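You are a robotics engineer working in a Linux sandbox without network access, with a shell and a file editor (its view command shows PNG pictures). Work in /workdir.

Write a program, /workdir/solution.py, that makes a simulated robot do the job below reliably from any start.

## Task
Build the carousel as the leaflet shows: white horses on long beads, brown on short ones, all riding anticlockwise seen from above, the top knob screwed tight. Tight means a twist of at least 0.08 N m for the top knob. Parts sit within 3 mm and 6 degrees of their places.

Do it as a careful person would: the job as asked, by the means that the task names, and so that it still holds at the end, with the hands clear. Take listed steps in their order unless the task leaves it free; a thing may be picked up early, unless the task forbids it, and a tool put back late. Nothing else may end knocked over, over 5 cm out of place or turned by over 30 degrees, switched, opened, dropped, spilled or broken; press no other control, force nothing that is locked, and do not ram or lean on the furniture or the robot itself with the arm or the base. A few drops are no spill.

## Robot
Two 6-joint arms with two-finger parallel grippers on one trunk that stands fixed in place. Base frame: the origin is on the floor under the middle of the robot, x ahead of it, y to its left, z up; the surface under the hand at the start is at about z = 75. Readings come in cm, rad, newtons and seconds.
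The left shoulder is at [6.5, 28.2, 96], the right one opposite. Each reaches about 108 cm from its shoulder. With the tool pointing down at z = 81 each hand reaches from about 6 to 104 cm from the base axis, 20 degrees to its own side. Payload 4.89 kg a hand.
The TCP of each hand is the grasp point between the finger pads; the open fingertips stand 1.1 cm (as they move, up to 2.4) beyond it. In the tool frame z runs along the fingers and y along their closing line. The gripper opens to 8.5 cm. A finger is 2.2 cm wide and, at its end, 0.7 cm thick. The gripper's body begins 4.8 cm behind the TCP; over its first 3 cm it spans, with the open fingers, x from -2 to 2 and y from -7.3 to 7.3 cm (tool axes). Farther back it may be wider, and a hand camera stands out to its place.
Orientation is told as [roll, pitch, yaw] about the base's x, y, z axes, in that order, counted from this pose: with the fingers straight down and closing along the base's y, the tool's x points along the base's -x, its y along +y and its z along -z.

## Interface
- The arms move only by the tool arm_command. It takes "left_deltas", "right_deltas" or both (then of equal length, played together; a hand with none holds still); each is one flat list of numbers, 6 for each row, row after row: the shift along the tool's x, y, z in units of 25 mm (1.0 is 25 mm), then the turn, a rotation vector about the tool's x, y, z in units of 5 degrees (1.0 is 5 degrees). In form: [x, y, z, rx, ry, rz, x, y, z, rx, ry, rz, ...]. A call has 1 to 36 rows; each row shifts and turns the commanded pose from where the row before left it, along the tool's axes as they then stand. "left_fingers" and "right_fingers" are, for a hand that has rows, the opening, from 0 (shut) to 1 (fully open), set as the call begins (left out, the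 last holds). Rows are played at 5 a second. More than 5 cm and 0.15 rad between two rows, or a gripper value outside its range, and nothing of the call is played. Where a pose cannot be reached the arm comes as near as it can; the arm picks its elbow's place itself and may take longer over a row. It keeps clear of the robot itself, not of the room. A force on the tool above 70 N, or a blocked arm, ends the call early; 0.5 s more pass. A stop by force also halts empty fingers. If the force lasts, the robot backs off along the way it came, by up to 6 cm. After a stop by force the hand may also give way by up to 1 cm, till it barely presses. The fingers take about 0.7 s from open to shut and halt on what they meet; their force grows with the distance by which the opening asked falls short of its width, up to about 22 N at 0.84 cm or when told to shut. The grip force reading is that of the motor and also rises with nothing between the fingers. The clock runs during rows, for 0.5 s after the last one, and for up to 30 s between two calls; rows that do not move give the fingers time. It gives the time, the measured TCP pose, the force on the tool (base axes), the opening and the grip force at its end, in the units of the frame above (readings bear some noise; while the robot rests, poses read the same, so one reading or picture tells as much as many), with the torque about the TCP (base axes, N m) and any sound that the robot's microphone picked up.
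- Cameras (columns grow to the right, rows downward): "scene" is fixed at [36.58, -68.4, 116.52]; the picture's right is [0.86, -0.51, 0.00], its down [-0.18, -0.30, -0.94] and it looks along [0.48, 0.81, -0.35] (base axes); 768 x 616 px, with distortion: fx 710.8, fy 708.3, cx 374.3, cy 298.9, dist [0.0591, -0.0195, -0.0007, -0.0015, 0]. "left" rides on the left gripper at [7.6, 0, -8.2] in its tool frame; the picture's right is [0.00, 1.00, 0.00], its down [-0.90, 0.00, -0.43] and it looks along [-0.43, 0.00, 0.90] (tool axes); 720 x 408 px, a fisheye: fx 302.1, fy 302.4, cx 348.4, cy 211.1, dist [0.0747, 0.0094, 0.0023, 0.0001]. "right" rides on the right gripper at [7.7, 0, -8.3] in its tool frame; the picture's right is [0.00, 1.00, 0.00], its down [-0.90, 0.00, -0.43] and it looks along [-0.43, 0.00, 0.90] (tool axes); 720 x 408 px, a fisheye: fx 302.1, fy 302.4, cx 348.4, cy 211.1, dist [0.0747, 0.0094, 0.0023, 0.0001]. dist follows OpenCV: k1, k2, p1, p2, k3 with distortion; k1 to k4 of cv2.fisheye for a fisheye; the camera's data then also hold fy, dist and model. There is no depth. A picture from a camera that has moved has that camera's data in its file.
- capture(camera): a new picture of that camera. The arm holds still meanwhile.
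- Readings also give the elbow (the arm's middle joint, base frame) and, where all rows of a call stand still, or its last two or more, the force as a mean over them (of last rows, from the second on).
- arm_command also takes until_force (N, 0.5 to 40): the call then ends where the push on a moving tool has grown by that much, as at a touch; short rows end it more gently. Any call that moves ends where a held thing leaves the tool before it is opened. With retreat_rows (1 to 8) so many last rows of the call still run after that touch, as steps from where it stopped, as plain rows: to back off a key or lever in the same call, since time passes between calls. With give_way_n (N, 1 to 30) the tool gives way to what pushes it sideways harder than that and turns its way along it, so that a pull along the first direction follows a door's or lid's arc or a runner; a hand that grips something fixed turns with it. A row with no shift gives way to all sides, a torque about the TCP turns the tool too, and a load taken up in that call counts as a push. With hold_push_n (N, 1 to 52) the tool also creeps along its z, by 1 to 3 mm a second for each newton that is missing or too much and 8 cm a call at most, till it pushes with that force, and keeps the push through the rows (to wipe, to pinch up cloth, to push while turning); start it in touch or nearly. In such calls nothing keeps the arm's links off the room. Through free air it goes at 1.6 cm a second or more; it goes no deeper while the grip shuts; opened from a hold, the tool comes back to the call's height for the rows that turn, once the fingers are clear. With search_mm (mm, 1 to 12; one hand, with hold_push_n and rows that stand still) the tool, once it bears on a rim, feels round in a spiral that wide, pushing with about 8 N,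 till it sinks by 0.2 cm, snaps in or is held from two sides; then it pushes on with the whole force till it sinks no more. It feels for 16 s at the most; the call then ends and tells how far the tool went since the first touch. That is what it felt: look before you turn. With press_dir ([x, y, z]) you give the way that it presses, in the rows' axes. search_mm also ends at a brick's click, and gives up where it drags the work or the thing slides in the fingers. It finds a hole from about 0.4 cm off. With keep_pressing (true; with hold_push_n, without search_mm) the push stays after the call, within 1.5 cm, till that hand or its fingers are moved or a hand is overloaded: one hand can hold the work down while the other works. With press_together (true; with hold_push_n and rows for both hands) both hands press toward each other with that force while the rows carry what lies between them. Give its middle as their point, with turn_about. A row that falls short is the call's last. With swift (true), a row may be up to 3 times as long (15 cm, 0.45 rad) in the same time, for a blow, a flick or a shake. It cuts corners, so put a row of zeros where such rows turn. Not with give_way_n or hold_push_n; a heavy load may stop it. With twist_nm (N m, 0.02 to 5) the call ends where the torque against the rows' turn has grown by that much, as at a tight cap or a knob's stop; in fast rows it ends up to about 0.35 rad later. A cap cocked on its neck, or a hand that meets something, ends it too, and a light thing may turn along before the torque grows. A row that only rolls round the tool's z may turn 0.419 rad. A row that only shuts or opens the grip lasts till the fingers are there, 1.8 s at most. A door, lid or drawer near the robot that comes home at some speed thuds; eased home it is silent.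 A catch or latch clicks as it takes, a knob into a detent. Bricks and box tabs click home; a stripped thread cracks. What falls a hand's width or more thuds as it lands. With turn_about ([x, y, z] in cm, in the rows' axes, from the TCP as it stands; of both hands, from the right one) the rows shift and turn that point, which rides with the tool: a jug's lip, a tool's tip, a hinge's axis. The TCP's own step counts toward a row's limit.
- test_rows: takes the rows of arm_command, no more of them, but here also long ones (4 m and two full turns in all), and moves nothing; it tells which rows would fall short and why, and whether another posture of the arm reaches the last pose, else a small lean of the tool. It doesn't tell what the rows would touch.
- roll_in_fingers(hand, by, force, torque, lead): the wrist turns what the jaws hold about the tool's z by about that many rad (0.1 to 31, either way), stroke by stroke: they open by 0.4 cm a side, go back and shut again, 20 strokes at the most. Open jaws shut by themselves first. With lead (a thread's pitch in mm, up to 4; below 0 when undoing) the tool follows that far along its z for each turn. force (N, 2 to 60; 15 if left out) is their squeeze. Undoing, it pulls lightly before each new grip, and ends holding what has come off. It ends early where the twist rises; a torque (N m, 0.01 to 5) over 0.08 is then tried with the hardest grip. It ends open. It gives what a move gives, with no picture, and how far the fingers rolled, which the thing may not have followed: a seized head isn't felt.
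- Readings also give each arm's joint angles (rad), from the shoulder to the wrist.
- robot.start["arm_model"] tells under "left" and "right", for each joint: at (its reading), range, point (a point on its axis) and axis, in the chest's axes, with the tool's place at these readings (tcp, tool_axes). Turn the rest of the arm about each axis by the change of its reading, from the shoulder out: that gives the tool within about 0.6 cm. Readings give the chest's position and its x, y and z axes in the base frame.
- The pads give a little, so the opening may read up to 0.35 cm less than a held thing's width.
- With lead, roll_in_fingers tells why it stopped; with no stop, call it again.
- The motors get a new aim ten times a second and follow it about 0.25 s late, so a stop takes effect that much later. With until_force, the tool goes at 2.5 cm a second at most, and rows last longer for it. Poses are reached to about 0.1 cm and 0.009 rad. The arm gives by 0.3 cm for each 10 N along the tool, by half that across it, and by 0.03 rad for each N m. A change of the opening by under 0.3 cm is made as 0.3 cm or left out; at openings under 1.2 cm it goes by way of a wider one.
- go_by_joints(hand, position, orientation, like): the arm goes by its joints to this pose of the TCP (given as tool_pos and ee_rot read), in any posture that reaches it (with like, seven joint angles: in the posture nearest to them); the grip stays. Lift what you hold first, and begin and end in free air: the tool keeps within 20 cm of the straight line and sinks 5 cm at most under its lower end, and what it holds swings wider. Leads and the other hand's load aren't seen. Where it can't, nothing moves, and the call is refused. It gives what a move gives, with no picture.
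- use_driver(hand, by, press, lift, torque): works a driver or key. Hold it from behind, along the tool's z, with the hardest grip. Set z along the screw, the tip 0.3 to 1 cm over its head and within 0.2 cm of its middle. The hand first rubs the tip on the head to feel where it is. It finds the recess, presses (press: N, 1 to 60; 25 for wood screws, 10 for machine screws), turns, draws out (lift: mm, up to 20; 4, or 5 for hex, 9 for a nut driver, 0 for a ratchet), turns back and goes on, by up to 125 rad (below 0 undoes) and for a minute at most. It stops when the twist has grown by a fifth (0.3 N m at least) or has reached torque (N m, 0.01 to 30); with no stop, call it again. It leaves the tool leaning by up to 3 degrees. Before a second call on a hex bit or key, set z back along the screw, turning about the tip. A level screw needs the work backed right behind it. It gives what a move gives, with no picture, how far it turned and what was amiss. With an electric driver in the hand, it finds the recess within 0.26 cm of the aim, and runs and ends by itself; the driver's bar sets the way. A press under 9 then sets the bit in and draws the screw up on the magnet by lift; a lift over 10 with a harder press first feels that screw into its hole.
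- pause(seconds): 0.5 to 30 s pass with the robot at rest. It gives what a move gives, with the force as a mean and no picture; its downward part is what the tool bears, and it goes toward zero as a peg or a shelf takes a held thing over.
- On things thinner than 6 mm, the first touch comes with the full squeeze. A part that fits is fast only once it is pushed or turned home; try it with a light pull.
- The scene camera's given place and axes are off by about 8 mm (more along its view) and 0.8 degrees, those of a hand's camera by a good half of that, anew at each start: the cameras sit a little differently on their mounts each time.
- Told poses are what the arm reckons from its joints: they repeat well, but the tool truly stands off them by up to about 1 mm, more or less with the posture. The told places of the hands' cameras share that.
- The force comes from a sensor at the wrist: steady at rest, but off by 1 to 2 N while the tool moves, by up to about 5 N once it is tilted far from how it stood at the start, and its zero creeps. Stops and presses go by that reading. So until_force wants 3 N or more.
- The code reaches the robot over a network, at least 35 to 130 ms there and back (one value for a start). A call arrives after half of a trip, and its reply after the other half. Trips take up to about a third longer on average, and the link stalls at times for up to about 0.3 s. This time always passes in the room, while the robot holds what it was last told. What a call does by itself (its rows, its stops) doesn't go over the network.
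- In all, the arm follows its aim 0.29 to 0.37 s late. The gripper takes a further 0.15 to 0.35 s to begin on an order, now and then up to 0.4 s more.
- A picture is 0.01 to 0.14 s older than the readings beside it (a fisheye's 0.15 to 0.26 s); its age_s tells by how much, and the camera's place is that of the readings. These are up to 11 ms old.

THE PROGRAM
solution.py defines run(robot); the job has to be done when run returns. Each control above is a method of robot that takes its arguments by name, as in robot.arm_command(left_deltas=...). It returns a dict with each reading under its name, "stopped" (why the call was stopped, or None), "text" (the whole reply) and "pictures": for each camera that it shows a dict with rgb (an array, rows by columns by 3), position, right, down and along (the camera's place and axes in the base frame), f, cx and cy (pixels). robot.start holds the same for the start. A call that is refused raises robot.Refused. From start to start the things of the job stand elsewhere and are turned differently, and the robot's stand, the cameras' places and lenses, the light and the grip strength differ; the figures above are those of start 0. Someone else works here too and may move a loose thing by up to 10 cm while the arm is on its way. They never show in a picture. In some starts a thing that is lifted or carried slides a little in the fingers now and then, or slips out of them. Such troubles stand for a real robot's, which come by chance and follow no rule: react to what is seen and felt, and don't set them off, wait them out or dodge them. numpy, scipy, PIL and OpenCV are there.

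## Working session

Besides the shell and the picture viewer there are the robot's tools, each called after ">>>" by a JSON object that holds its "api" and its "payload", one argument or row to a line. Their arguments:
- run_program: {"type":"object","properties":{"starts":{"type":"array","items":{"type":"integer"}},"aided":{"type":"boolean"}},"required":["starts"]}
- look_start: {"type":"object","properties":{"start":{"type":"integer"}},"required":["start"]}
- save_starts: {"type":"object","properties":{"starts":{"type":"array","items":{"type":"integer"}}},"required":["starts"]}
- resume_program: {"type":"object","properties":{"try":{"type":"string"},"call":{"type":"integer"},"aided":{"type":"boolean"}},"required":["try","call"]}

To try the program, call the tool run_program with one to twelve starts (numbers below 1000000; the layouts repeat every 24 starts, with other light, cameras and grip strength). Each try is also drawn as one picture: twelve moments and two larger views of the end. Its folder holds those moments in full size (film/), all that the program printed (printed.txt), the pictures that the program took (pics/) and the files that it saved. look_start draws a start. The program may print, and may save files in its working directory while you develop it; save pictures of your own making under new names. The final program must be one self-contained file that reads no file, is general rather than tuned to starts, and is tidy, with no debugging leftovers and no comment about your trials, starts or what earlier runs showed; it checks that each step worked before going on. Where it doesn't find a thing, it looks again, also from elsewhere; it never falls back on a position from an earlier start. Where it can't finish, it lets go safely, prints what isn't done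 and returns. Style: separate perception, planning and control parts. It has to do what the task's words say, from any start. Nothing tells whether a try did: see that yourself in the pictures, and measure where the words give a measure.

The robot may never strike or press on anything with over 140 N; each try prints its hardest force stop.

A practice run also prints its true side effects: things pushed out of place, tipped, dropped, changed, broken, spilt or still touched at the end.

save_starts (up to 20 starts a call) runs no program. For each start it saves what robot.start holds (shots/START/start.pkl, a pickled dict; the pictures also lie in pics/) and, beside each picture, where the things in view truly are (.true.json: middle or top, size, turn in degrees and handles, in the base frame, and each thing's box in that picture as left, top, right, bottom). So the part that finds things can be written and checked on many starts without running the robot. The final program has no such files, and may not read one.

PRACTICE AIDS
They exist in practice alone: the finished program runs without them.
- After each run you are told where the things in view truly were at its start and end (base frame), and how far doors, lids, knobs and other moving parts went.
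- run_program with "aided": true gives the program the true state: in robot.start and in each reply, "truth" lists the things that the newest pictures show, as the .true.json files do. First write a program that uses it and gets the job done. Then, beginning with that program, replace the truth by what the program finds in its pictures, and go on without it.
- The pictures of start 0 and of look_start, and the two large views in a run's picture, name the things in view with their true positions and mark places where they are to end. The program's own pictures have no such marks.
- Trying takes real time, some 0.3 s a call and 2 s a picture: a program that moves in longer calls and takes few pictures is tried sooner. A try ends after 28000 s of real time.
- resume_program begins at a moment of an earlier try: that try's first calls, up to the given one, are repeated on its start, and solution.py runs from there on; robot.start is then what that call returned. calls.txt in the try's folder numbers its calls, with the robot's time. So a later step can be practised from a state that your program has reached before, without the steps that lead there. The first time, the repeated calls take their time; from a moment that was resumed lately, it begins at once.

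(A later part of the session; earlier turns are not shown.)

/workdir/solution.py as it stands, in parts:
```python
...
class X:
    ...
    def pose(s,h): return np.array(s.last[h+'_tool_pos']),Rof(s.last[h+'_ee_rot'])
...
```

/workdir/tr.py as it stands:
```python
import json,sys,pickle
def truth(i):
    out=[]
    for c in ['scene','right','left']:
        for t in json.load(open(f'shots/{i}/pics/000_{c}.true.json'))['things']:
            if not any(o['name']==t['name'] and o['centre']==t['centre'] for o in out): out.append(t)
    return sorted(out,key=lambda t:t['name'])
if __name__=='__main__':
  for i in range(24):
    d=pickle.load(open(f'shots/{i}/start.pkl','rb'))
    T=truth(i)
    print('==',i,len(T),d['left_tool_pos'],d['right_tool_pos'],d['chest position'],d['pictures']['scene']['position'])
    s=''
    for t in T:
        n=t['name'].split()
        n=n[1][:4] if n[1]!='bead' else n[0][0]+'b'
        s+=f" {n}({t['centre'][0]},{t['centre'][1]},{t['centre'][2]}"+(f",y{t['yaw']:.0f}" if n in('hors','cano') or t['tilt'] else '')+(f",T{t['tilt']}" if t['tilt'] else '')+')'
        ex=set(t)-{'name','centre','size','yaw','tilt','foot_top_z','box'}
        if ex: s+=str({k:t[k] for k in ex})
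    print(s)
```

View /workdir/v/a.png

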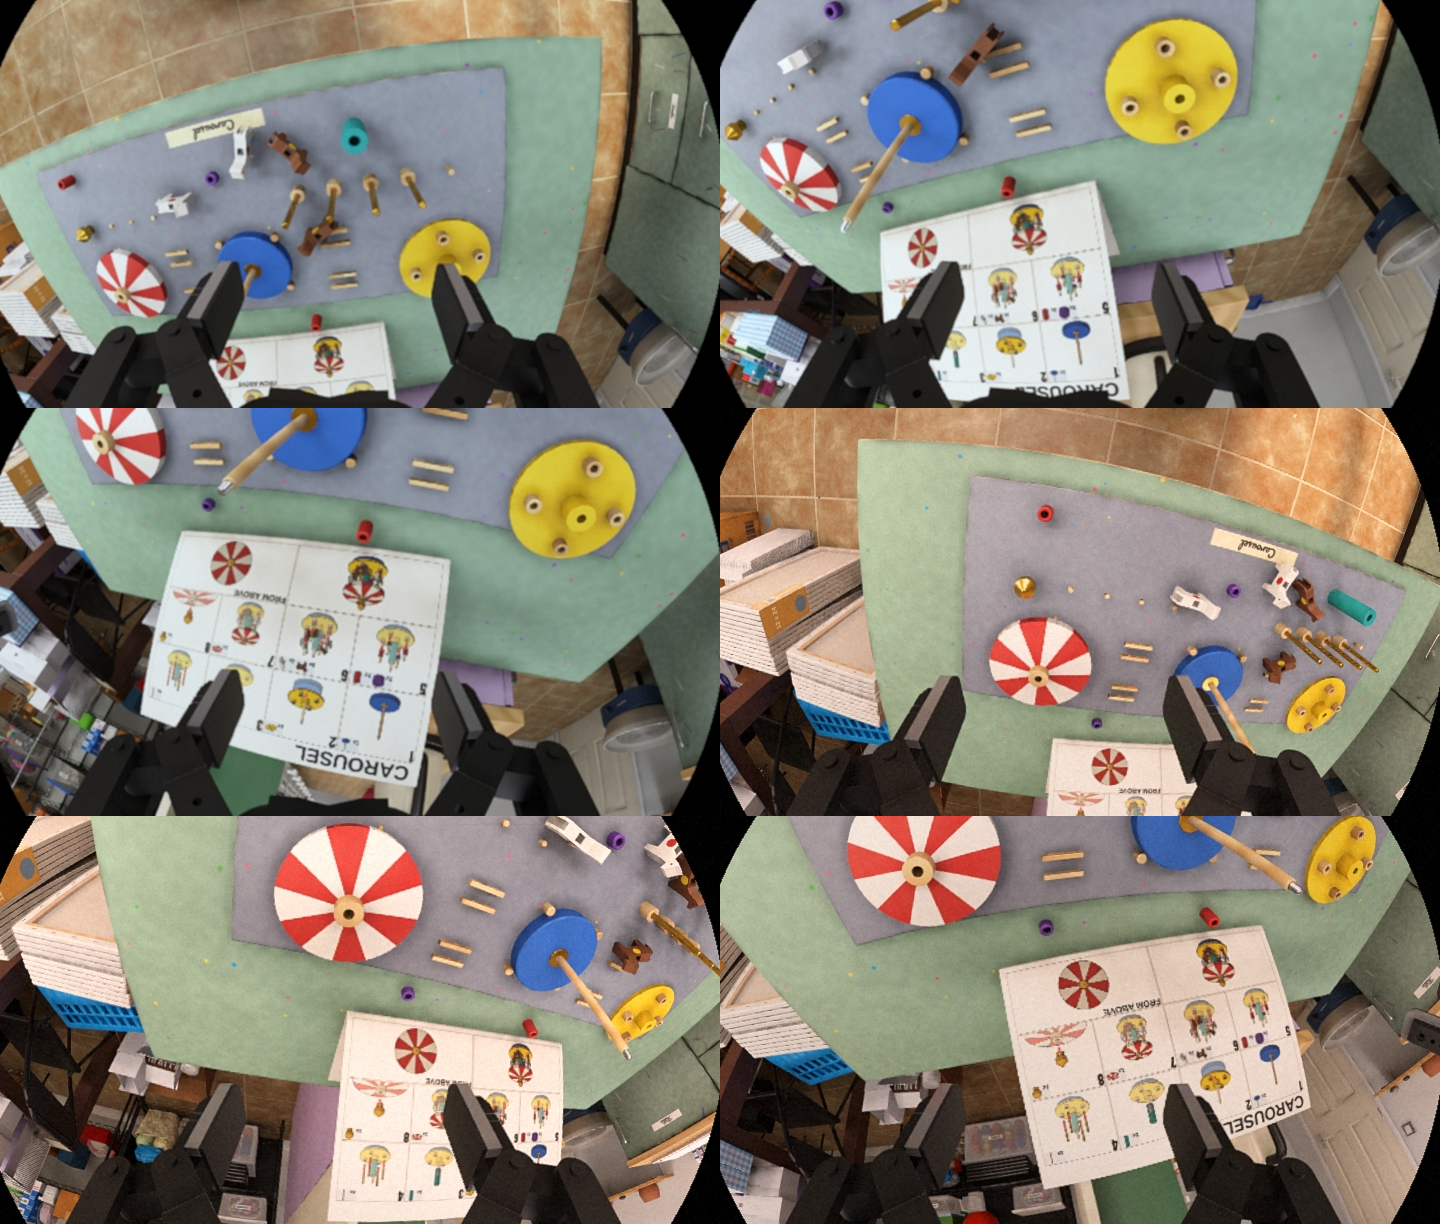

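View /workdir/v/leaf.png

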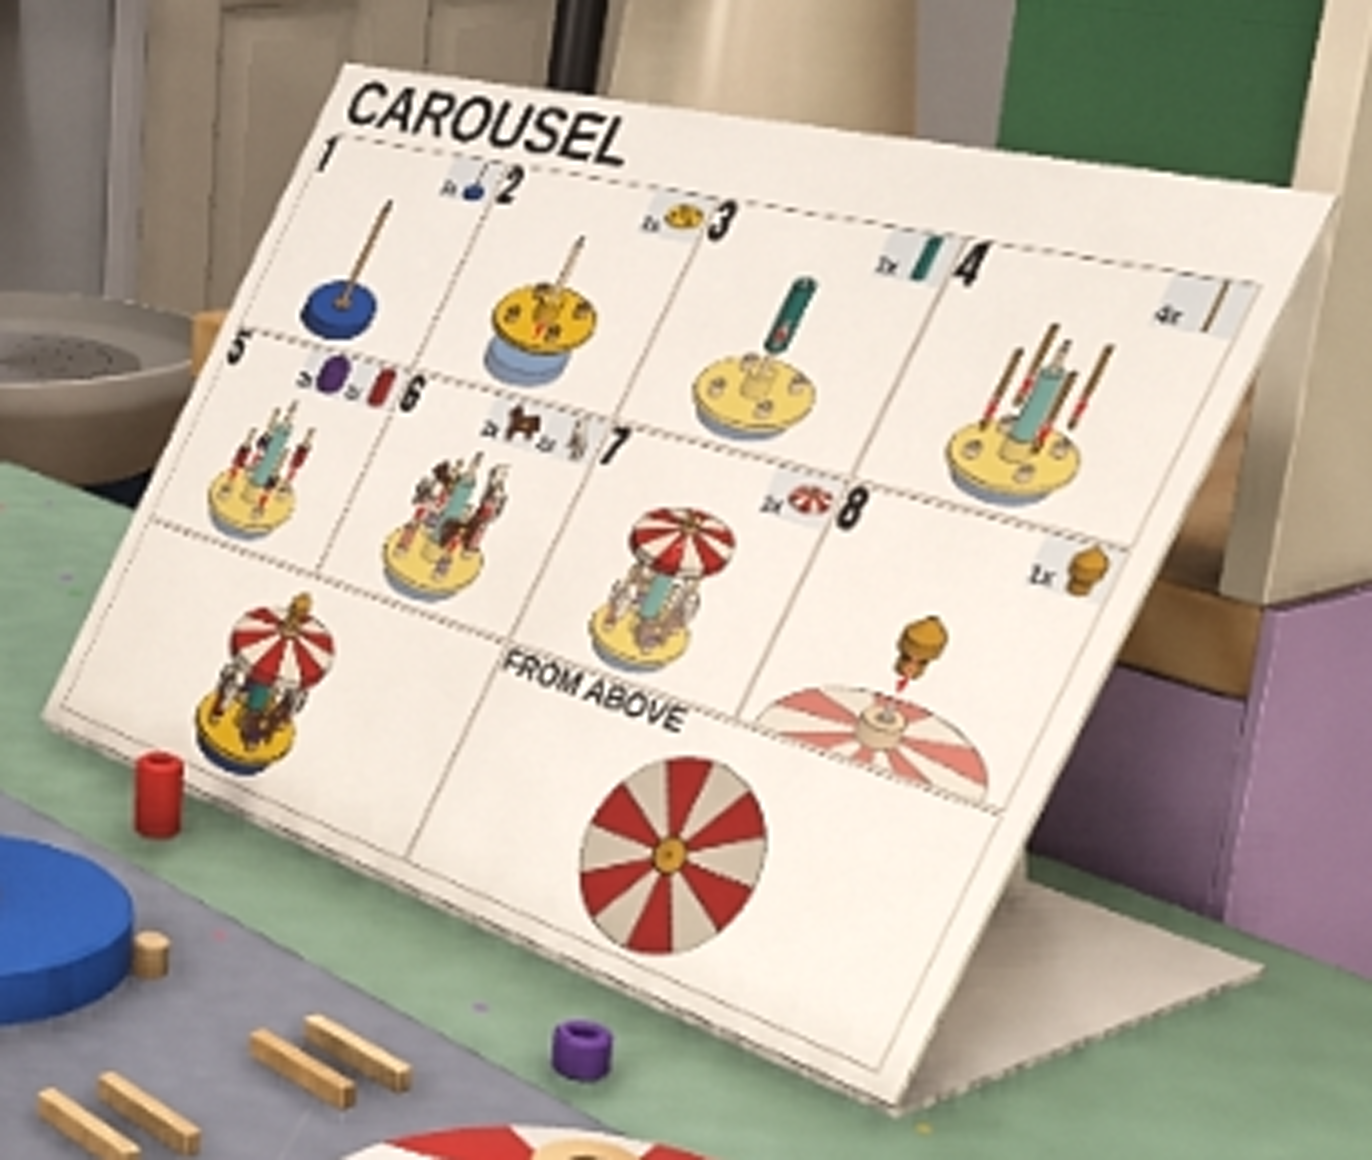

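```bash
mkdir -p /workdir/src && cd /workdir && cat > dev/ylib.py <<'EOF'
import numpy as np, time, os, pickle, builtins
from scipy.spatial.transform import Rotation as Rot
np.set_printoptions(precision=3,suppress=True,linewidth=170)
def print(*a):
    with open('log.txt','a') as f: builtins.print(*a,file=f)
R0=np.diag([-1.,1,-1]); UP=np.array([0,0,1.])
def Rof(rpy): return Rot.from_euler('xyz',rpy).as_matrix()@R0
def ori(az=0,tilt=0,roll=180): return Rot.from_euler('ZYZ',[az,-tilt,roll],degrees=True).as_matrix()@R0
def Rz(d): return Rot.from_euler('z',d,degrees=True).as_matrix()
def ik(h,p,R):
    s=1 if h=='left' else -1
    C=np.array(p,float)-24.2*R[:,2]-[6,42*s,96]
    hd=np.arctan2(C[1],C[0])+s*np.arcsin(13.4/np.hypot(C[0],C[1]))
    u=np.array([np.cos(hd),np.sin(hd),0]);n=np.array([-u[1],u[0],0]);z=R[:,2]
    dl=np.arcsin(s*z@n); ph=np.arctan2(-z@u,-z[2])
    r=C@u-10*np.cos(ph); hh=C[2]+10*np.sin(ph); D=np.hypot(r,hh)
    c=(D*D-42.5**2-39.2**2)/(2*42.5*39.2)
    q3=np.arccos(np.clip(c,-1,1)); q2=np.arctan2(r,hh)-np.arctan2(39.2*np.sin(q3),42.5+39.2*np.cos(q3))
    e=np.cos(ph)*u-np.array([0,0,np.sin(ph)]); x0=-e; y0=np.cross(z,x0)
    q6=-s*np.arctan2(R[:,0]@y0,R[:,0]@x0)
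    return np.array([-s*hd,q2,q3,q2+q3-ph,dl+np.pi/2,q6]),81.7-D
def fk(h,q):
    s=1 if h=='left' else -1
    hd=-s*q[0]; u=np.array([np.cos(hd),np.sin(hd),0]);n=np.array([-u[1],u[0],0]); ph=q[1]+q[2]-q[3]
    W=np.array([6,42*s,96])+u*(42.5*np.sin(q[1])+39.2*np.sin(q[1]+q[2]))+UP*(42.5*np.cos(q[1])+39.2*np.cos(q[1]+q[2]))
    e=np.cos(ph)*u-np.sin(ph)*UP; d=-np.sin(ph)*u-np.cos(ph)*UP; dl=q[4]-np.pi/2
    z=d*np.cos(dl)+s*n*np.sin(dl); x0=-e; y0=np.cross(z,x0); a=-s*q[5]; x=x0*np.cos(a)+y0*np.sin(a)
    return W-13.4*s*n+10*e+24.2*z, np.c_[x,np.cross(z,x),z]
class Y:
    def __init__(s,robot,h):
        s.r=robot; s.h=h; s.last=robot.start; s.sync()
    def meas(s): return np.array(s.last[s.h+'_tool_pos']),Rof(s.last[s.h+'_ee_rot'])
    def sync(s): s.p,s.R=s.meas()
    def show(s,tag=''):
        L=s.last;h=s.h
        print(tag,h[0],'t',L['clock'],L[h+'_tool_pos'],'err',np.round(s.meas()[0]-s.p,2),np.round(np.degrees(Rot.from_matrix(s.meas()[1]@s.R.T).as_rotvec()),1),'F',L[h+'_force'],L[h+'_torque'],'w',L[h+'_grip_width'],L[h+'_finger_force'],L['stopped'])
        x=[l for l in L['text'].split('\n') if not l.startswith(('left_','right_','clock','chest'))]
        if x: print('   >',' | '.join(x)[:500])
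    def follow(s,poses,w=None,tag='',**k):
        rows=[];p,R=s.p,s.R
        for p1,R1 in poses:
            rows.append(np.r_[R.T@(p1-p)/2.5,np.degrees(Rot.from_matrix(R.T@R1).as_rotvec())/5]); p,R=p1,R1
        for i in range(0,len(rows),36):
            a={s.h+'_deltas':[float(v) for r in rows[i:i+36] for v in r]}
            if w is not None: a[s.h+'_fingers']=w/8.5
            s.last=s.r.arm_command(**a,**k)
            if s.last['stopped']: break
        s.p,s.R=p,R; s.show(tag)
        if s.last['stopped'] or 'hold_push_n' in k or 'give_way_n' in k: s.sync()
        return s.last
    def line(s,p,R=None,step=3,w=None,tag='line',**k):
        R=s.R if R is None else R; p=np.array(p,float)
        rv=Rot.from_matrix(s.R.T@R).as_rotvec(); n=max(1,int(np.ceil(max(np.linalg.norm(p-s.p)/step,np.linalg.norm(rv)/.12))))
        q,m=ik(s.h,p,R)
        if m<.3 or abs(q[5])>3.04: print('!! reach',q,m)
        return s.follow([(s.p+(p-s.p)*i/n,s.R@Rot.from_rotvec(rv*i/n).as_matrix()) for i in range(1,n+1)],w,tag,**k)
    def by(s,d,**k): return s.line(s.p+np.array(d),**k)
    def go(s,p,R,w=None,step=4):
        q0=ik(s.h,s.p,s.R)[0]; q1,m=ik(s.h,p,R)
        if m<.3 or abs(q1[5])>3.04: print('!! reach',q1,m)
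        n=max(1,int(np.ceil(max(np.linalg.norm(np.array(p)-s.p)/step,np.linalg.norm((q1-q0)[3:])/.11))))
        while True:
            P=[(s.p+(np.array(p)-s.p)*i/n,fk(s.h,q0+(q1-q0)*i/n)[1]) for i in range(n+1)]
            if max(Rot.from_matrix(a[1].T@b[1]).magnitude() for a,b in zip(P,P[1:]))<.145: break
            n+=1
        return s.follow(P[1:],w,'go')
    def arc(s,c,deg,step=3,**k):
        n=int(np.ceil(abs(deg)/step)); c=np.array([c[0],c[1],0])
        return s.follow([(c+Rz(deg*i/n)@(s.p-c),Rz(deg*i/n)@s.R) for i in range(1,n+1)],tag='arc',**k)
    def grip(s,w): return s.follow([(s.p,s.R)]*2,w,'grip %.2f'%w)
    def pause(s,t=.5): s.last=s.r.pause(seconds=t); s.show('pause')
    def snap(s,name,cam=None,names=()):
        cam=cam or s.h
        s.pause()
        r=s.r.capture(camera=cam); d=dict(r['pictures'][cam]); d['cam']=cam
        d['tool']={h:(s.last[h+'_tool_pos'],s.last[h+'_ee_rot'],s.last[h+'_grip_width'],s.last[h+'_joint angles']) for h in('left','right')}
        d['truth']=r.get('truth'); pickle.dump(d,open(name+'.pkl','wb'))
        T=r.get('truth') or []
        if isinstance(T,dict): T=T.get('things',T)
        for t in T:
            if any(n in t['name'] for n in names): print('   T',name,t['name'],t['centre'],t['yaw'],t['tilt'],t['foot_top_z'])
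        return T
EOF
cat > dev/e4.py <<'EOF'
def run(robot):
    a=Y(robot,'left'); B=np.array([85.0,4.5,0])
    th=54
    # deck
    R=ori(-15,th); c=np.array([89.3,34.7,75.9+2.8]); p=c-1.0*R[:,2]
    a.go(p+[-3,0,16],R,w=5.5); a.line(p+[0,0,4]); a.snap('d0',names=['deck'])
    a.line(p,step=1.5); a.snap('d1'); a.grip(0); a.by([0,0,3],step=1); a.snap('d2',names=['deck'])
    a.by([0,0,16.5]); R2=ori(-35,th); c2=B+[0,0,95.4+2.8]
    a.line(c2-R2[:,2],R2); a.snap('d3',names=['deck']); a.snap('d3s','scene',['deck'])
    a.by([0,0,-4],step=.5,until_force=5); a.snap('d4',names=['deck'])
    if a.p[2]>95.5:
        a.follow([(a.p,a.R)]*3,tag='search',hold_push_n=8,search_mm=4,press_dir=list(a.R.T@-UP))
    a.line([a.p[0],a.p[1],79.5],step=1,until_force=6); a.snap('d5',names=['deck'])
    a.grip(5); a.snap('d6',names=['deck']); a.by(-4*a.R[:,2]); a.snap('d7',names=['deck']); a.snap('d7s','scene')
    a.by([-4,2,14])
EOF
cat dev/ylib.py dev/e4.py > solution.py; python - <<'EOF'
import sys; sys.path.insert(0,'/workdir/dev')
from ylib import *
import builtins
for p,R in (([89.3,34.7,79],ori(-15,54)),([85,4.5,98],ori(-35,54)),([85,4.5,80],ori(-35,54))):
    q,m=ik('left',p,R); builtins.print(q,m,fk('left',q)[0],np.abs(fk('left',q)[1]-R).max())
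EOF
```

```text
[-0.175  1.009  1.573  3.477  1.222  2.874] 23.95955088299658 [89.3 34.7 79. ] 2.498001805406602e-16
[0.198 0.745 1.448 3.093 1.24  2.889] 20.443444938788694 [85.   4.5 98. ] 2.7755575615628914e-16
[0.198 1.043 1.441 3.384 1.24  2.889] 20.26455286114036 [85.   4.5 80. ] 2.7755575615628914e-16
```

```bash
cd /workdir && cat > src/10_geometry.py <<'EOF'
# =============================================================================
# GEOMETRY: frames and the kinematics of the arms
# =============================================================================

UP = np.array([0.0, 0.0, 1.0])
SIDES = {"left": 1, "right": -1}
TOOL_DOWN = np.diag([-1.0, 1.0, -1.0])

SHOULDER = np.array([6.0, 42.0, 96.0])
UPPER_ARM, FOREARM, WRIST_SIDE, WRIST_LINK, TOOL_LENGTH = 42.5, 39.2, 13.4, 10.0, 24.2
JOINT_LOW = np.array([-2.9, -1.6, 0.3, -1.1, 0.35, -3.02])
JOINT_HIGH = np.array([2.9, 1.9, 2.7, 4.7, 2.8, 3.02])


def unit(v):
    return v / (np.linalg.norm(v, axis=-1, keepdims=True) + 1e-12)


def wrap(angle, period=2 * np.pi):
    return (angle + period / 2) % period - period / 2


def frame(position=(0.0, 0.0, 0.0), rotation=np.eye(3)):
    """Homogeneous transforms; leading axes of the arguments broadcast."""
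    position, rotation = np.asarray(position, float), np.asarray(rotation, float)
    out = np.zeros(np.broadcast_shapes(position.shape[:-1], rotation.shape[:-2]) + (4, 4))
    out[..., :3, :3], out[..., :3, 3], out[..., 3, 3] = rotation, position, 1.0
    return out


def origin(pose):
    return pose[..., :3, 3]


def axis(pose, index):
    return pose[..., :3, index]


def inverse(pose):
    back = np.swapaxes(pose[..., :3, :3], -1, -2)
    return frame(-(back @ pose[..., :3, 3:])[..., 0], back)


def apply(pose, points):
    """Points (n, 3) seen from the outer frame of one pose or of many."""
    return np.asarray(points, float) @ np.swapaxes(pose[..., :3, :3], -1, -2) + pose[..., None, :3, 3]


def shifted(pose, offset):
    return frame(origin(pose) + offset, pose[..., :3, :3])


def rotation_of(vector):
    vector = np.array(vector, float)
    return Rotation.from_rotvec(vector.reshape(-1, 3)).as_matrix().reshape(vector.shape + (3,))


def rotation_vector(rotation):
    return Rotation.from_matrix(rotation.reshape(-1, 3, 3)).as_rotvec().reshape(rotation.shape[:-1])


def about(direction, angle):
    return rotation_of(np.multiply.outer(angle, np.asarray(direction, float)))


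def turned(pose, centre, rotation):
    """The pose after a rotation, given in base axes, about a point."""
    return frame(centre - rotation @ centre, rotation) @ pose


def swing_between(a, b):
    """The least rotation that takes direction a to direction b."""
    normal = np.cross(a, b)
    return rotation_of(unit(normal) * np.arctan2(np.linalg.norm(normal), a @ b))


def bearing(vector):
    return np.arctan2(vector[..., 1], vector[..., 0])


def angle_between(a, b):
    return np.arccos(np.clip((unit(a) * unit(b)).sum(-1), -1.0, 1.0))


def tool_rotation(azimuth, tilt):
    """Fingers closing level, camera toward the azimuth; a positive tilt points the fingers that way."""
    return about(UP, azimuth) @ about((0, -1, 0), tilt) @ about(UP, np.pi) @ TOOL_DOWN


def arm_plane(side, first_joint):
    heading = -SIDES[side] * first_joint
    cos, sin, zero = np.cos(heading), np.sin(heading), np.zeros_like(heading)
    return np.stack([cos, sin, zero], -1), np.stack([-sin, cos, zero], -1) * SIDES[side]


def joints_for(side, tool):
    """Joint angles (elbow up) for tool poses, and how far they stay inside their ranges."""
    sign = SIDES[side]
    along = axis(tool, 2)
    wrist = origin(tool) - TOOL_LENGTH * along - SHOULDER * (1, sign, 1)
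    offset = np.arcsin(np.minimum(1.0, WRIST_SIDE / np.linalg.norm(wrist[..., :2], axis=-1)))
    q1 = -sign * bearing(wrist) - offset
    ahead, outward = arm_plane(side, q1)
    pitch = np.arctan2(-(along * ahead).sum(-1), -along[..., 2])
    reach = (wrist * ahead).sum(-1) - WRIST_LINK * np.cos(pitch)
    height = wrist[..., 2] + WRIST_LINK * np.sin(pitch)
    bend = (reach ** 2 + height ** 2 - UPPER_ARM ** 2 - FOREARM ** 2) / (2 * UPPER_ARM * FOREARM)
    q3 = np.arccos(np.clip(bend, -1.0, 1.0))
    q2 = np.arctan2(reach, height) - np.arctan2(FOREARM * np.sin(q3), UPPER_ARM + FOREARM * np.cos(q3))
    q5 = np.pi / 2 + np.arcsin(np.clip((along * outward).sum(-1), -1.0, 1.0))
    unrolled = np.sin(pitch)[..., None] * UP - np.cos(pitch)[..., None] * ahead
    q6 = -sign * np.arctan2((axis(tool, 0) * np.cross(along, unrolled)).sum(-1), (axis(tool, 0) * unrolled).sum(-1))
    joints = np.stack([q1, q2, q3, q2 + q3 - pitch, q5, q6], -1)
    return joints, np.minimum(joints - JOINT_LOW, JOINT_HIGH - joints).min(-1)


def arm_chain(side, joints):
    """Tool poses for joint angles, and the links as (start, end, radius)."""
    q1, q2, q3, q4, q5, q6 = (joints[..., i:i + 1] for i in range(6))
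    ahead, outward = arm_plane(side, q1[..., 0])
    shoulder = SHOULDER * (1, SIDES[side], 1) + 0 * ahead
    elbow = shoulder + UPPER_ARM * (np.sin(q2) * ahead + np.cos(q2) * UP)
    forearm_end = elbow + FOREARM * (np.sin(q2 + q3) * ahead + np.cos(q2 + q3) * UP)
    pitch = q2 + q3 - q4
    link = np.cos(pitch) * ahead - np.sin(pitch) * UP
    along = -(np.sin(pitch) * ahead + np.cos(pitch) * UP) * np.sin(q5) - outward * np.cos(q5)
    across = -link * np.cos(q6) + SIDES[side] * np.cross(along, link) * np.sin(q6)
    knee = forearm_end - WRIST_SIDE * outward
    wrist = knee + WRIST_LINK * link
    tool = frame(wrist + TOOL_LENGTH * along, np.stack([across, np.cross(along, across), along], -1))
    links = [(elbow - 13.8 * outward, elbow, 5.5), (elbow, forearm_end, 4.0),
             (forearm_end + 2 * outward, knee, 4.0), (knee - link, wrist + link, 4.0)]
    return tool, links


def straight(start, goal, step=4.0, turn=0.12):
    """Evenly spaced poses on the straight way from start (left out) to goal."""
    shift = origin(goal) - origin(start)
    spin = rotation_vector(goal[:3, :3] @ start[:3, :3].T)
    count = max(1, int(np.ceil(max(np.linalg.norm(shift) / step, np.linalg.norm(spin) / turn))))
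    share = np.arange(1, count + 1)[:, None] / count
    return frame(origin(start) + share * shift, rotation_of(share * spin) @ start[:3, :3])


def circling(start, centre, angle, turn=0.06):
    """Poses that carry start round the vertical through centre."""
    count = max(1, int(np.ceil(abs(angle) / turn)))
    return turned(start, centre, about(UP, angle * np.arange(1, count + 1) / count))


def swinging(side, start, goal, step=4.0, turn=0.135):
    """Poses from start (left out) to goal with all joints moving evenly."""
    first, last = joints_for(side, start)[0], joints_for(side, goal)[0]
    fine = arm_chain(side, np.linspace(first, last, 41))[0]
    shifts = np.linalg.norm(np.diff(origin(fine), axis=0), axis=1)
    spins = np.linalg.norm(rotation_vector((inverse(fine[:-1]) @ fine[1:])[:, :3, :3]), axis=1)
    count = max(1, int(np.ceil(40 * max(shifts.max() / step, spins.max() / turn))))
    return arm_chain(side, np.linspace(first, last, count + 1)[1:])[0]
EOF
cat > src/00_head.py <<'EOF'
"""Build the toy carousel with two arms and their hand cameras. Lengths are in cm, angles in rad."""

import itertools
from dataclasses import dataclass, field

import cv2
import numpy as np
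from scipy import ndimage
from scipy.optimize import least_squares
from scipy.spatial.transform import Rotation
EOF
cat > build.py <<'EOF'
import glob,sys
files=sorted(glob.glob('/workdir/src/[0-9]*.py'))
def text(upto='99',extra=()):
    return '\n\n\n'.join(open(f).read().strip('\n') for f in [f for f in files if f.split('/')[-1][:2]<=upto]+list(extra))+'\n'
if __name__=='__main__':
    upto=sys.argv[1] if len(sys.argv)>1 else '99'
    open('/workdir/solution.py','w').write(text(upto,sys.argv[2:]))
    open('/workdir/dev/lib.py','w').write(text())
EOF
python build.py; cat > dev/t1.py <<'EOF'
import sys; sys.path.insert(0,'/workdir/dev')
from lib import *
import ylib
rng=np.random.default_rng(0)
for side in SIDES:
  for i in range(3):
    az,th=rng.uniform(-90,90),rng.uniform(-40,55); p=[85,rng.uniform(-20,20),80]
    T=frame(p,tool_rotation(np.radians(az),np.radians(th)))
    q,m=joints_for(side,T); print(np.abs(T[:3,:3]-ylib.ori(az,th)).max(),np.abs(q-ylib.ik(side,p,T[:3,:3])[0]).max(),np.abs(arm_chain(side,q)[0]-T).max(),m)
print(swinging('left',frame([55,30,110],TOOL_DOWN),T).shape,circling(T,np.array([85,0,0.]),1).shape,straight(frame([55,30,110],TOOL_DOWN),T).shape)
EOF
python dev/t1.py
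```

```text
1.1102230246251565e-16 0.0 9.196234860536805 -0.3
1.1102230246251565e-16 0.0 1.4210854715202004e-14 0.5706173297815763
1.1102230246251565e-16 0.0 1.4210854715202004e-14 0.5564837740547417
1.1102230246251565e-16 4.440892098500626e-16 3.552713678800501e-15 0.5724924163408741
2.220446049250313e-16 4.440892098500626e-16 13.91973971264079 -0.3
1.1102230246251565e-16 0.0 1.4210854715202004e-14 0.11141320399071103
(18, 4, 4) (17, 4, 4) (19, 4, 4)
```

```bash
cd /workdir && cat > src/20_kit.py <<'EOF'
# =============================================================================
# THE KIT: measures of the parts and of the board that they come on
# =============================================================================

TABLE_TOP, BOARD_TOP = 75.0, 75.9
BOARD_LOW, BOARD_HIGH = np.array([-24.0, -40.0]), np.array([10.0, 40.0])
DECK_SEAT, SPINDLE_TOP = 2.0, 18.1
SOCKET_RING, SOCKET_FLOOR, SOCKET_TOP, HORSE_BELLY = 5.0, 0.8, 2.0, 1.5


@dataclass
class Pinch:
    """A way to hold a part: the point between the pads and the part's width there."""
    centre: tuple
    width: float
    closing: tuple = None       # None: any line across a round part
    floor: float = 0.0          # the pads stay above this height on the part
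    depth: float = 1.0          # from the fingertips to the centre
    cost: float = 0.0


@dataclass
class Kind:
    """A shape with z along its hole and the origin at its foot: rings (r0, r1, z0, z1) and boxes (low, high)."""
    name: str
    rings: list = field(default_factory=list)
    boxes: list = field(default_factory=list)
    pinches: list = field(default_factory=list)
    count: int = 1

    def __post_init__(self):
        corners = [c for box in self.boxes for c in box]
        corners += [c for _, r, z0, z1 in self.rings for c in ((-r, -r, z0), (r, r, z1))]
        self.low, self.high = np.min(corners, 0), np.max(corners, 0)
        self.middle, self.height, self.round = (self.low + self.high) / 2, self.high[2], not self.boxes

    def distance(self, points):
        """Signed distance of points in the part's own frame."""
        radial = np.stack([np.hypot(points[:, 0], points[:, 1]), points[:, 2]], 1)
        blocks = [(points, low, high) for low, high in self.boxes]
        blocks += [(radial, (r0 or -r1, z0), (r1, z1)) for r0, r1, z0, z1 in self.rings]
        gaps = [np.maximum(low - p, p - high) for p, low, high in blocks]
        return np.min([np.linalg.norm(np.maximum(g, 0), axis=1) + np.minimum(g.max(1), 0) for g in gaps], 0)


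BASE = Kind("base", [(0, 6.1, 0, 1.8), (0, 0.5, 0, SPINDLE_TOP)])
DECK = Kind("deck", [(0, 7.5, 0, SOCKET_FLOOR), (0, 1.7, 0, 3.4), (4.1, 5.9, 0, SOCKET_TOP)],
            pinches=[Pinch((0, 0, 2.4), 3.4, floor=0.9)])
COLUMN = Kind("column", [(0, 1.4, 0, 8.4)], pinches=[Pinch((0, 0, 4.2), 2.8), Pinch((0, 0, 6.8), 2.8)])
POLE = Kind("pole", [(0, 0.4, 0, 10.6)], count=4,
            pinches=[Pinch((0, 0, 5.0), 0.8), Pinch((0, 0, 7.0), 0.8, cost=0.3), Pinch((0, 0, 9.2), 0.8, cost=0.8)])
LONG_BEAD = Kind("long bead", [(0, 0.9, 0, 3.0)], pinches=[Pinch((0, 0, 1.8), 1.8)], count=2)
SHORT_BEAD = Kind("short bead", [(0, 0.9, 0, 1.4)], pinches=[Pinch((0, 0, 0.9), 1.8)], count=2)
HORSE_BOXES = [((-2.3, -0.75, 0), (2.2, 0.75, 3.4)), ((-2.95, -0.75, 1.3), (-2.3, 0.75, 3.2)),
               ((0.8, -0.75, 3.3), (2.4, 0.75, 5.6)), ((2.4, -0.75, 3.9), (3.2, 0.75, 5.0))]
HORSE_PINCHES = [Pinch((-0.35, 0, 1.2), 5.1, closing=(1, 0, 0), depth=0.1), Pinch((0, 0, 2.4), 1.5, closing=(0, 1, 0))]
WHITE_HORSE = Kind("white horse", boxes=HORSE_BOXES, pinches=HORSE_PINCHES, count=2)
BROWN_HORSE = Kind("brown horse", boxes=HORSE_BOXES, pinches=HORSE_PINCHES, count=2)
CANOPY = Kind("canopy", [(0, 7.7, 0, 1.6), (0, 6.0, 0, 2.0), (0, 4.4, 0, 2.4), (0, 2.9, 0, 2.8), (0, 1.45, 0, 4.35)],
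              pinches=[Pinch((0, 0, 3.7), 2.9, floor=2.8)])
KNOB = Kind("knob", [(0, 0.9, 0, 1.0), (0, 1.4, 1.0, 2.8), (0, 0.8, 2.8, 3.8)], pinches=[Pinch((0, 0, 2.0), 2.8)])
LOOSE_KINDS = [DECK, CANOPY, COLUMN, POLE, LONG_BEAD, SHORT_BEAD, WHITE_HORSE, BROWN_HORSE, KNOB]

HOLDER = Kind("pole holder", [(0, 1.05, 0, 1.8)])
STOP = Kind("stop", [(0, 0.6, 0, 1.3)])
PEG = Kind("peg", [(0, 0.4, 0, 0.9)])
RAILS = Kind("rails", boxes=[((-1.4, -2.25, 0), (1.4, 2.25, 0.6))])
LEAFLET = Kind("leaflet", boxes=[((0.4 * z, -25, z - 1), (30, 25, z + 3)) for z in range(0, 28, 4)])
FIXTURES = ([(HOLDER, -11, y) for y in (10, 15, 20, 25)] + [(PEG, -11, y) for y in (31, -10, -15, -20, -25)]
            + [(STOP, x, y) for x in (-4.8, 4.8) for y in (-4.8, 4.8)]
            + [(RAILS, x, y) for x in (-3.1, 5.0) for y in (-13, 13)] + [(LEAFLET, 16, 0)])


@dataclass(eq=False)
class Thing:
    kind: Kind
    pose: np.ndarray
    loose: bool = True

    @property
    def middle(self):
        return apply(self.pose, [self.kind.middle])[0]

    @property
    def upright(self):
        return self.pose[2, 2] > 0.9


class World:
    """What is known of the table: the base's place and every thing's pose."""

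    def __init__(self, base):
        self.base = Thing(BASE, base, loose=False)
        self.things = [self.base] + [Thing(kind, base @ frame((x, y, 0)), loose=False) for kind, x, y in FIXTURES]

    @property
    def centre(self):
        return origin(self.base.pose)

    def of(self, kind, loose=True):
        return [t for t in self.things if t.kind is kind and t.loose == loose]

    def off_board(self, points):
        """Signed level distance of points from the board's outline."""
        local = apply(inverse(self.base.pose), points)[..., :2]
        return np.maximum(BOARD_LOW - local, local - BOARD_HIGH).max(-1)

    def ground(self, points):
        return np.where(self.off_board(points) < 0, BOARD_TOP, TABLE_TOP)
EOF
cat > src/50_planning.py <<'EOF'
# =============================================================================
# PLANNING: clearance, grasps and routes
# =============================================================================

FULL_OPENING = 8.5
PAD_HALF, PAD_GAP = 1.1, 0.22
AZIMUTHS = np.radians(np.arange(-180, 180, 10))
TILTS = np.radians([-45, -40, -30, -15, 0, 15, 30, 38, 45, 50, 55])


def fingertip(opening):
    """How far the fingertips stand beyond the TCP."""
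    return np.sqrt(5.71 ** 2 - (opening / 2 - 0.49) ** 2) - 3.2


def balls_along(start, end, radius, margin, half_width=0.0):
    """Balls (x, y, z, radius + margin) that fill a bar of the tool, which may be wide along x."""
    start, end = np.array(start, float), np.array(end, float)
    line = np.linspace(start, end, 2 + int(np.linalg.norm(end - start) / (0.45 + 0.6 * radius)))
    spread = max(0.0, half_width - radius)
    across = np.linspace(-spread, spread, 1 + int(np.ceil(2 * spread / (0.5 + 0.6 * radius))))
    return [(x + dx, y, z, radius + margin) for x, y, z in line for dx in across]


def gripper_balls(opening):
    half, tip = opening / 2, fingertip(opening)
    pin = (0, np.interp(opening, (2, 5), (5.9, 6.3)), np.interp(opening, (2, 5, 8.5), (-6.4, -7.2, -8.4)))
    finger = [(x, half + y, tip, 0.1) for x in (-PAD_HALF, PAD_HALF) for y in (0, 0.7)]
    finger += balls_along((0, half + 0.35, tip - 0.35), (0, half + 0.35, tip - 3.4), 0.35, 0.1, PAD_HALF)
    finger += balls_along((0, half + 0.7, tip - 1.2), (0, half + 0.7, tip - 3.6), 0.6, 0.15)
    finger += balls_along((0, half + 0.9, tip - 4.45), (0, half + 2.3, tip - 4.45), 0.75, 0.2, 1.35)
    finger += balls_along((0, 1.27, -7.7), (0, half + 0.8, tip - 4.6), 0.6, 0.2, 1.95)
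    finger += balls_along((0, half + 2.5, tip - 4.8), pin, 0.7, 0.25, 1.5)
    finger += balls_along(pin, (0, 3.5, -9.5), 1.3, 0.3)
    body = balls_along((0, -1.6, -5.6), (0, 1.6, -5.6), 0.8, 0.2, 1.6)
    body += balls_along((0, -2.4, -8.2), (0, 2.4, -8.2), 2.0, 0.3)
    body += balls_along((0, 0, -11.5), (0, 0, -24), 3.95, 0.4)
    body += balls_along((-4.3, 0, -9.3), (-4.3, 0, -10.8), 2.0, 0.3)
    body += balls_along((3.7, 0, -12), (7, 0, -10.5), 0.7, 0.2)
    body += balls_along((8.1, -0.7, -9.7), (8.1, 0.7, -9.7), 1.5, 0.3)
    body += [(x, y, z, 0.35) for x, z in ((8.8, -8.15), (6.2, -9.2), (7.6, -11.3), (9.9, -10.2)) for y in (-1.4, 0, 1.4)]
    finger = np.array(finger)
    return np.vstack([finger, finger * (1, -1, 1, 1), body])


def load_balls(kind, in_hand):
    """Balls, in the tool's frame, that fill a held part."""
    step = 0.8 if kind.high[0] < 4 else 1.3
    spans = [np.linspace(low + 0.3, high - 0.3, 2 + int((high - low - 0.6) / step)) for low, high in zip(kind.low, kind.high)]
    grid = np.stack(np.meshgrid(*spans), -1).reshape(-1, 3)
    depth = kind.distance(grid)
    shell = grid[(depth < 0.1) & (depth > -step)]
    return np.c_[apply(in_hand, shell), np.full(len(shell), 0.45)]


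def clearances(world, side, tools, balls, skip=()):
    """Room between the arm and the ground and each thing, (poses, things + 1); negative if out of reach."""
    joints, slack = joints_for(side, tools)
    things = [t for t in world.things if t not in skip]
    room = np.full((len(tools), len(things) + 1), -9.0)
    able = slack > 0
    if not able.any():
        return room
    points, radii = [apply(tools[able], balls[:, :3])], [balls[:, 3]]
    for (start, end, radius), count in zip(arm_chain(side, joints[able])[1], (2, 10, 6, 5)):
        points.append(np.linspace(start, end, count, axis=1))
        radii.append(np.full(count, radius + 0.8))
    points, radii = np.concatenate(points, 1), np.concatenate(radii)
    ground = np.where(world.off_board(points) < radii, BOARD_TOP, TABLE_TOP)
    columns = [(points[..., 2] - ground - radii).min(1)]
    x, y, z = np.moveaxis(points, -1, 0).astype(np.float32, order="C")
    for thing in things:
        half = np.abs(thing.pose[:3, :3]) @ (thing.kind.high - thing.kind.middle)
        (mx, my, mz), (hx, hy, hz) = thing.middle.astype(np.float32), (half[:, None] + radii + 1.5).astype(np.float32)
        rows, cols = np.nonzero((z < mz + hz) & (np.abs(y - my) < hy) & (np.abs(x - mx) < hx))
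        columns.append(np.full(len(points), 1.5))
        np.minimum.at(columns[-1], rows, thing.kind.distance(apply(inverse(thing.pose), points[rows, cols])) - radii[cols])
    room[able] = np.stack(columns, 1)
    return room


def crowding(world, side, tools, balls, skip=(), offsets=((0, 0, 0),)):
    """Cost of tool poses, each swept through offsets: infinite if one touches a thing or is out of reach."""
    offsets = np.broadcast_to(offsets, (len(tools),) + np.shape(offsets)[-2:])
    swept = shifted(tools[:, None], offsets)
    slack = joints_for(side, swept)[1].min(1)
    cost, live = np.full(len(tools), np.inf), np.nonzero(slack > 0)[0]
    room = np.full((len(tools), len([t for t in world.things if t not in skip]) + 1), 9.0)
    for index in range(offsets.shape[1]):
        room[live] = np.minimum(room[live], clearances(world, side, swept[live, index], balls, skip))
        live = live[room[live].min(1) > 0]
    cost[live] = np.exp(-room[live] / 0.35).sum(1) + np.exp(-slack[live] / 0.04)
    return cost


def way_out(world, side, tools, opening):
    """For open fingers round a part: the cheapest straight way in and out, as cost and offset."""
    along = axis(tools, 2)
    level = unit(along * (1, 1, 0))
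    ways = np.stack([unit(UP - along) * 4.5, -along * 4.5, UP * 4.5 + 0 * along, unit(0.25 * UP - level) * 4.5])
    balls = gripper_balls(opening)
    costs, live = np.full(ways.shape[:2], np.inf), np.isfinite(crowding(world, side, tools, balls))
    for index, way in enumerate(ways):
        offsets = way[live, None] * np.linspace(0, 1, 6)[:, None]
        costs[index, live] = crowding(world, side, tools[live], balls, offsets=offsets) + 0.05 * index
    return costs.min(0), ways[costs.argmin(0), np.arange(len(tools))]


@dataclass
class Grasp:
    side: str
    pinch: Pinch
    tool: np.ndarray
    opening: float
    way: np.ndarray
    cost: float


def pinch_poses(world, thing, pinch):
    """Tool poses that take this pinch, with the pads clear of the ground now and once the part stands."""
    rotation, centre = thing.pose[:3, :3], apply(thing.pose, [pinch.centre])[0]
    if pinch.closing is None and thing.upright:
        lines = [about(UP, azimuth)[:, 1] for azimuth in AZIMUTHS]
    else:
        line = unit(np.cross(UP, rotation[:, 2])) if pinch.closing is None else rotation @ pinch.closing
        lines = [line, -line] if abs(line[2]) < 0.4 else []
    tools = []
    tip = fingertip(pinch.width)
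    for line, tilt in itertools.product(lines, TILTS):
        level = tool_rotation(bearing(line) + np.pi / 2, tilt)
        aim = swing_between(level[:, 1], line * np.sign(line @ level[:, 1])) @ level
        corners = centre + np.array([(x, 0, pinch.depth) for x in (-PAD_HALF, PAD_HALF)]) @ aim.T
        shift = np.zeros(3)
        if not thing.upright and aim[:, 2] @ rotation[:, 2] < -0.5:
            shift += rotation[:, 2] * max(0.0, 0.1 + pinch.floor - apply(inverse(thing.pose), corners)[:, 2].min())
        floor = world.ground(centre[None])[0] if not thing.upright else thing.pose[2, 3] + pinch.floor
        sag = abs(line[2]) * (pinch.width / 2 + 1.5)
        shift += UP * max(0.0, floor + PAD_GAP + sag - (corners + shift)[:, 2].min())
        tools.append(frame(centre + shift - (tip - pinch.depth) * aim[:, 2], aim))
    return np.array(tools).reshape(-1, 4, 4)


def find_grasps(world, thing, wanted=None):
    """All free grasps of a thing; wanted(tool poses in the part's frame) may narrow them down."""
    grasps = []
    for pinch in thing.kind.pinches:
        tools = pinch_poses(world, thing, pinch)
        if wanted:
            tools = tools[wanted(inverse(thing.pose) @ tools, pinch)]
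        for side in SIDES:
            left = tools[joints_for(side, shifted(tools, 4 * UP))[1] > 0]
            for spare, penalty in ((1.5, 0.0), (0.8, 1.0)):
                costs, ways = way_out(world, side, left, pinch.width + spare)
                free = np.isfinite(costs)
                grasps += [Grasp(side, pinch, tool, pinch.width + spare, way, cost + penalty + pinch.cost)
                           for tool, way, cost in zip(left[free], ways[free], costs[free])]
                left = left[~free]
    return sorted(grasps, key=lambda grasp: grasp.cost)


@dataclass
class Drop:
    """Where a held part goes: the tool's pose there, the height it comes down from, the way out."""
    tool: np.ndarray
    part: np.ndarray
    rise: float
    opening: float
    way: np.ndarray
    cost: float


def find_drops(world, side, thing, in_hand, width, seats, rise, costs=0.0):
    """The free ways to lower a held part from rise above onto one of the seats, and to let go of it."""
    tools = seats @ inverse(in_hand)
    column = np.linspace(0, rise, 2 + int(rise / 1.2))[:, None] * UP
    costs = costs + crowding(world, side, tools, gripper_balls(width), skip=[thing], offsets=column)
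    drops, before = [], thing.pose
    for index in np.argsort(costs)[:6]:
        thing.pose = seats[index]
        for spare, penalty in ((1.4, 0.0), (0.7, 1.0)) if np.isfinite(costs[index]) else ():
            cost, way = way_out(world, side, tools[index:index + 1], width + spare)
            if np.isfinite(cost[0]):
                drops.append(Drop(tools[index], seats[index], rise, width + spare, way[0], costs[index] + cost[0] + penalty))
                break
    thing.pose = before
    return sorted(drops, key=lambda drop: drop.cost)


def raised(side, tool, height, back):
    """The tool lifted to a height and drawn toward its shoulder, or None if the arm can't."""
    inward = unit((SHOULDER * (1, SIDES[side], 1) - origin(tool)) * (1, 1, 0))
    goal = shifted(tool, UP * max(0.0, height - tool[2, 3]) + back * inward)
    return goal if joints_for(side, goal)[1] > 0 else None


def refined(start, poses, step=1.0):
    return np.concatenate([straight(a, b, step, 0.05) for a, b in zip([start, *poses], poses)])


def find_route(world, side, start, goal, balls, skip=()):
    """Poses from start to goal: straight if there is room, else up, across and down."""
    ends = clearances(world, side, np.array([start, goal]), balls, skip)

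    def is_free(first, poses, margin):
        if not len(poses):
            return True
        fine = refined(first, poses)
        gaps = np.linalg.norm(origin(fine)[:, None] - np.array([origin(start), origin(goal)]), axis=2)
        needed = np.minimum(margin, (np.minimum(ends, margin) - 0.15 + 0.03 * gaps[..., None]).min(1))
        return (clearances(world, side, fine, balls, skip) > np.maximum(needed, -1.0)).all()

    for margin in (1.2, 0.3):
        for height, back in [(0, 0)] + [(h, b) for b in (0, 8, 16, 26) for h in (88, 93, 98, 104, 111)]:
            legs = []
            for end in (start, goal):
                tops = [raised(side, end, height, b) for b in (0, back)]
                ways = [straight(end, top) for top in tops if top is not None]
                legs.append(next((way for way in ways if is_free(end, way, margin)), None))
            if legs[0] is None or legs[1] is None:
                continue
            across = swinging(side, legs[0][-1], legs[1][-1])
            if is_free(legs[0][-1], across, margin):
                poses = np.concatenate([legs[0], across, legs[1][-2::-1], [goal]])
                moved = np.abs(np.diff(np.concatenate([[start], poses]), axis=0)).max((1, 2)) > 1e-6
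                return poses[moved] if moved.any() else poses[-1:]
    return None
EOF
cat > src/60_control.py <<'EOF'
# =============================================================================
# CONTROL: one arm's moves
# =============================================================================

class Trouble(Exception):
    """A step did not go as planned."""


class Hand:
    """Drives one arm and keeps the pose and the opening that it was last told."""

    def __init__(self, robot, side):
        self.robot, self.side, self.reading = robot, side, robot.start
        self.aim, self.opening = self.pose, self.width

    def read(self, name):
        return self.reading[f"{self.side}_{name}"]

    @property
    def pose(self):
        return frame(self.read("tool_pos"), Rotation.from_euler("xyz", self.read("ee_rot")).as_matrix() @ TOOL_DOWN)

    @property
    def width(self):
        return self.read("grip_width")

    def follow(self, poses, opening=None, **options):
        """Play the poses as rows; tells why the arm stopped early, or None."""
        poses = np.concatenate([[self.aim], poses])
        steps = inverse(poses[:-1]) @ poses[1:]
        rows = np.c_[origin(steps) / 2.5, np.degrees(rotation_vector(steps[:, :3, :3])) / 5]
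        if opening is not None:
            self.opening = opening
            options[f"{self.side}_fingers"] = float(np.clip(opening / FULL_OPENING, 0, 1))
        for first in range(0, len(rows), 36):
            self.reading = self.robot.arm_command(**{f"{self.side}_deltas": rows[first:first + 36].ravel().tolist()}, **options)
            if self.reading["stopped"]:
                break
        strayed = np.linalg.norm(origin(self.pose) - origin(poses[-1])) > 0.5
        self.aim = self.pose if self.reading["stopped"] or strayed or "hold_push_n" in options else poses[-1]
        return self.reading["stopped"]

    def move(self, goal, step=3.0, **options):
        return self.follow(straight(self.aim, goal, step), **options)

    def set_opening(self, opening):
        self.follow([self.aim] * 2, opening)

    def rest(self, seconds=0.5):
        self.reading = self.robot.pause(seconds=seconds)
EOF
cat > dev/aid.py <<'EOF'
import builtins, pickle, time
np.set_printoptions(precision=2,suppress=True,linewidth=170)
def log(*a):
    with open('log.txt','a') as f: builtins.print(*a,file=f)
NAMES={'carousel deck':DECK,'carousel horse':WHITE_HORSE,'carousel pole':POLE,'centre column':COLUMN,'long bead':LONG_BEAD,'short bead':SHORT_BEAD,'striped canopy':CANOPY,'top knob':KNOB}
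def true_things(T):
    if isinstance(T,dict): T=T['things']
    out=[]
    for t in T:
        k=NAMES.get(t['name'])
        if k is None: continue
        R=about(UP,np.radians(t['yaw']))
        if t['tilt']>45: R=R@about((1,0,0) if not k.round else (0,1,0),np.pi/2)
        th=Thing(k,frame(np.array(t['centre'])-R@k.middle,R)); th.t=t
        if t['tilt']<3 and abs(th.pose[2,3]-t['foot_top_z'][0])<.12: th.pose[2,3]=t['foot_top_z'][0]
        if not any(o.kind is k and np.linalg.norm(o.middle-th.middle)<.5 for o in out): out.append(th)
    return out
def true_world(T,base=None):
    th=true_things(T)
    if base is None:
        p=[t.middle for t in th if t.kind is POLE]; base=(p[0][0]+11,max(q[1] for q in p)-25)
    w=World(frame((base[0],base[1],BOARD_TOP))); w.things+=th
    return w
def show(h,tag=''):
    L=h.reading; x=[l for l in L['text'].split('\n') if not l.startswith(('left_','right_','clock','chest','truth')) and l.strip()]
    log(tag,h.side[0],'t',L['clock'],h.read('tool_pos'),'err',origin(h.pose)-origin(h.aim),'F',h.read('force'),h.read('torque'),'w',h.width,L['stopped'] or '',' | '.join(x)[:300])
def snap(h,name,cam=None,names=(),near=None):
    cam=cam or h.side
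    h.rest(); r=h.robot.capture(camera=cam); d=dict(r['pictures'][cam]); d['cam']=cam; L=h.reading
    d['tool']={s:(L[s+'_tool_pos'],L[s+'_ee_rot'],L[s+'_grip_width'],L[s+'_joint angles']) for s in SIDES}
    d['truth']=T=r.get('truth') or []; pickle.dump(d,open(name+'.pkl','wb'))
    if isinstance(T,dict): T=T['things']
    show(h,name)
    for t in T:
        if any(n in t['name'] for n in names) and (near is None or np.linalg.norm((np.array(t['centre'])-near)[:2])<7): log('   T',t['name'],t['centre'],t['yaw'],t['tilt'],t['foot_top_z'])
    return T
def spun(position,z=None):
    return frame(position,about(UP,AZIMUTHS))
def angles(tool):
    y=tool[:3,1]; az=bearing(np.cross(y,UP))+np.pi; a=np.array([np.cos(az),np.sin(az),0])
    if tool[:3,0]@a*np.abs(tool[2,2])<0: az+=np.pi; a=-a
    return int(round(np.degrees(wrap(az)))),int(round(np.degrees(np.arctan2(tool[:3,2]@a,-tool[2,2]))))
def plan_pair(w,thing,seats,rise,wanted=None,sides=SIDES):
    best=None; seen={}
    for g in find_grasps(w,thing,wanted):
        if g.side not in sides: continue
        ih=inverse(g.tool)@thing.pose
        key=(g.side,id(g.pinch),round(ih[2,2],2),round(ih[0,2],2)) if thing.kind.round else id(g)
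        if key not in seen: seen[key]=find_drops(w,g.side,thing,ih,g.pinch.width,seats,rise)
        for d in seen[key]:
            rot=d.tool@inverse(g.tool)
            q=np.abs(joints_for(g.side,d.tool)[0]-joints_for(g.side,g.tool)[0]).max()
            c=g.cost+d.cost+0.2*q
            if best is None or c<best[0]: best=(c,g,d)
    return best
EOF
python build.py; cat > dev/t2.py <<'EOF'
import sys; sys.path[:0]=['/workdir/dev','/workdir']
from lib import *
exec(open('/workdir/dev/aid.py').read())
from tr import truth
for s in map(int,sys.argv[1:]):
    w=true_world(truth(s)); B=w.centre
    top=lambda ih,p: -ih[:,2,2]>0.5
    t=time.time(); dk=w.of(DECK)[0]
    r=plan_pair(w,dk,spun(B+2*UP),17); print(s,'deck',r and (r[0],r[1].side,angles(r[1].tool),angles(r[2].tool)),time.time()-t)
    if r:
        t=time.time(); g,d=r[1:]; ih=inverse(g.tool)@dk.pose
        P=find_route(w,g.side,shifted(g.tool,UP*2),shifted(d.tool,UP*17),np.vstack([gripper_balls(3.4),load_balls(DECK,ih)]),[dk]); print(P is not None and len(P),time.time()-t)
EOF
python dev/t2.py 0 1 2 3 4 5
```

```text
0 deck (np.float64(2.2462365637334947), 'left', (-100, -45), (-133, -45)) 2.5135304927825928
16 0.09063196182250977
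1 deck (np.float64(2.233536378390968), 'left', (-120, -45), (-150, -45)) 3.364413261413574
16 0.06705260276794434
2 deck (np.float64(2.246349948190396), 'left', (120, -45), (109, -45)) 2.3274569511413574
16 0.08204054832458496
3 deck (np.float64(2.2347879772502024), 'left', (-130, -45), (-154, -45)) 2.3353304862976074
16 0.09428930282592773
4 deck (np.float64(2.237867734556968), 'left', (-100, -45), (-130, -45)) 2.4841480255126953
16 0.0885457992553711
5 deck (np.float64(2.2420587549787143), 'left', (110, -45), (100, -45)) 2.4095640182495117
16 0.0858774185180664
```

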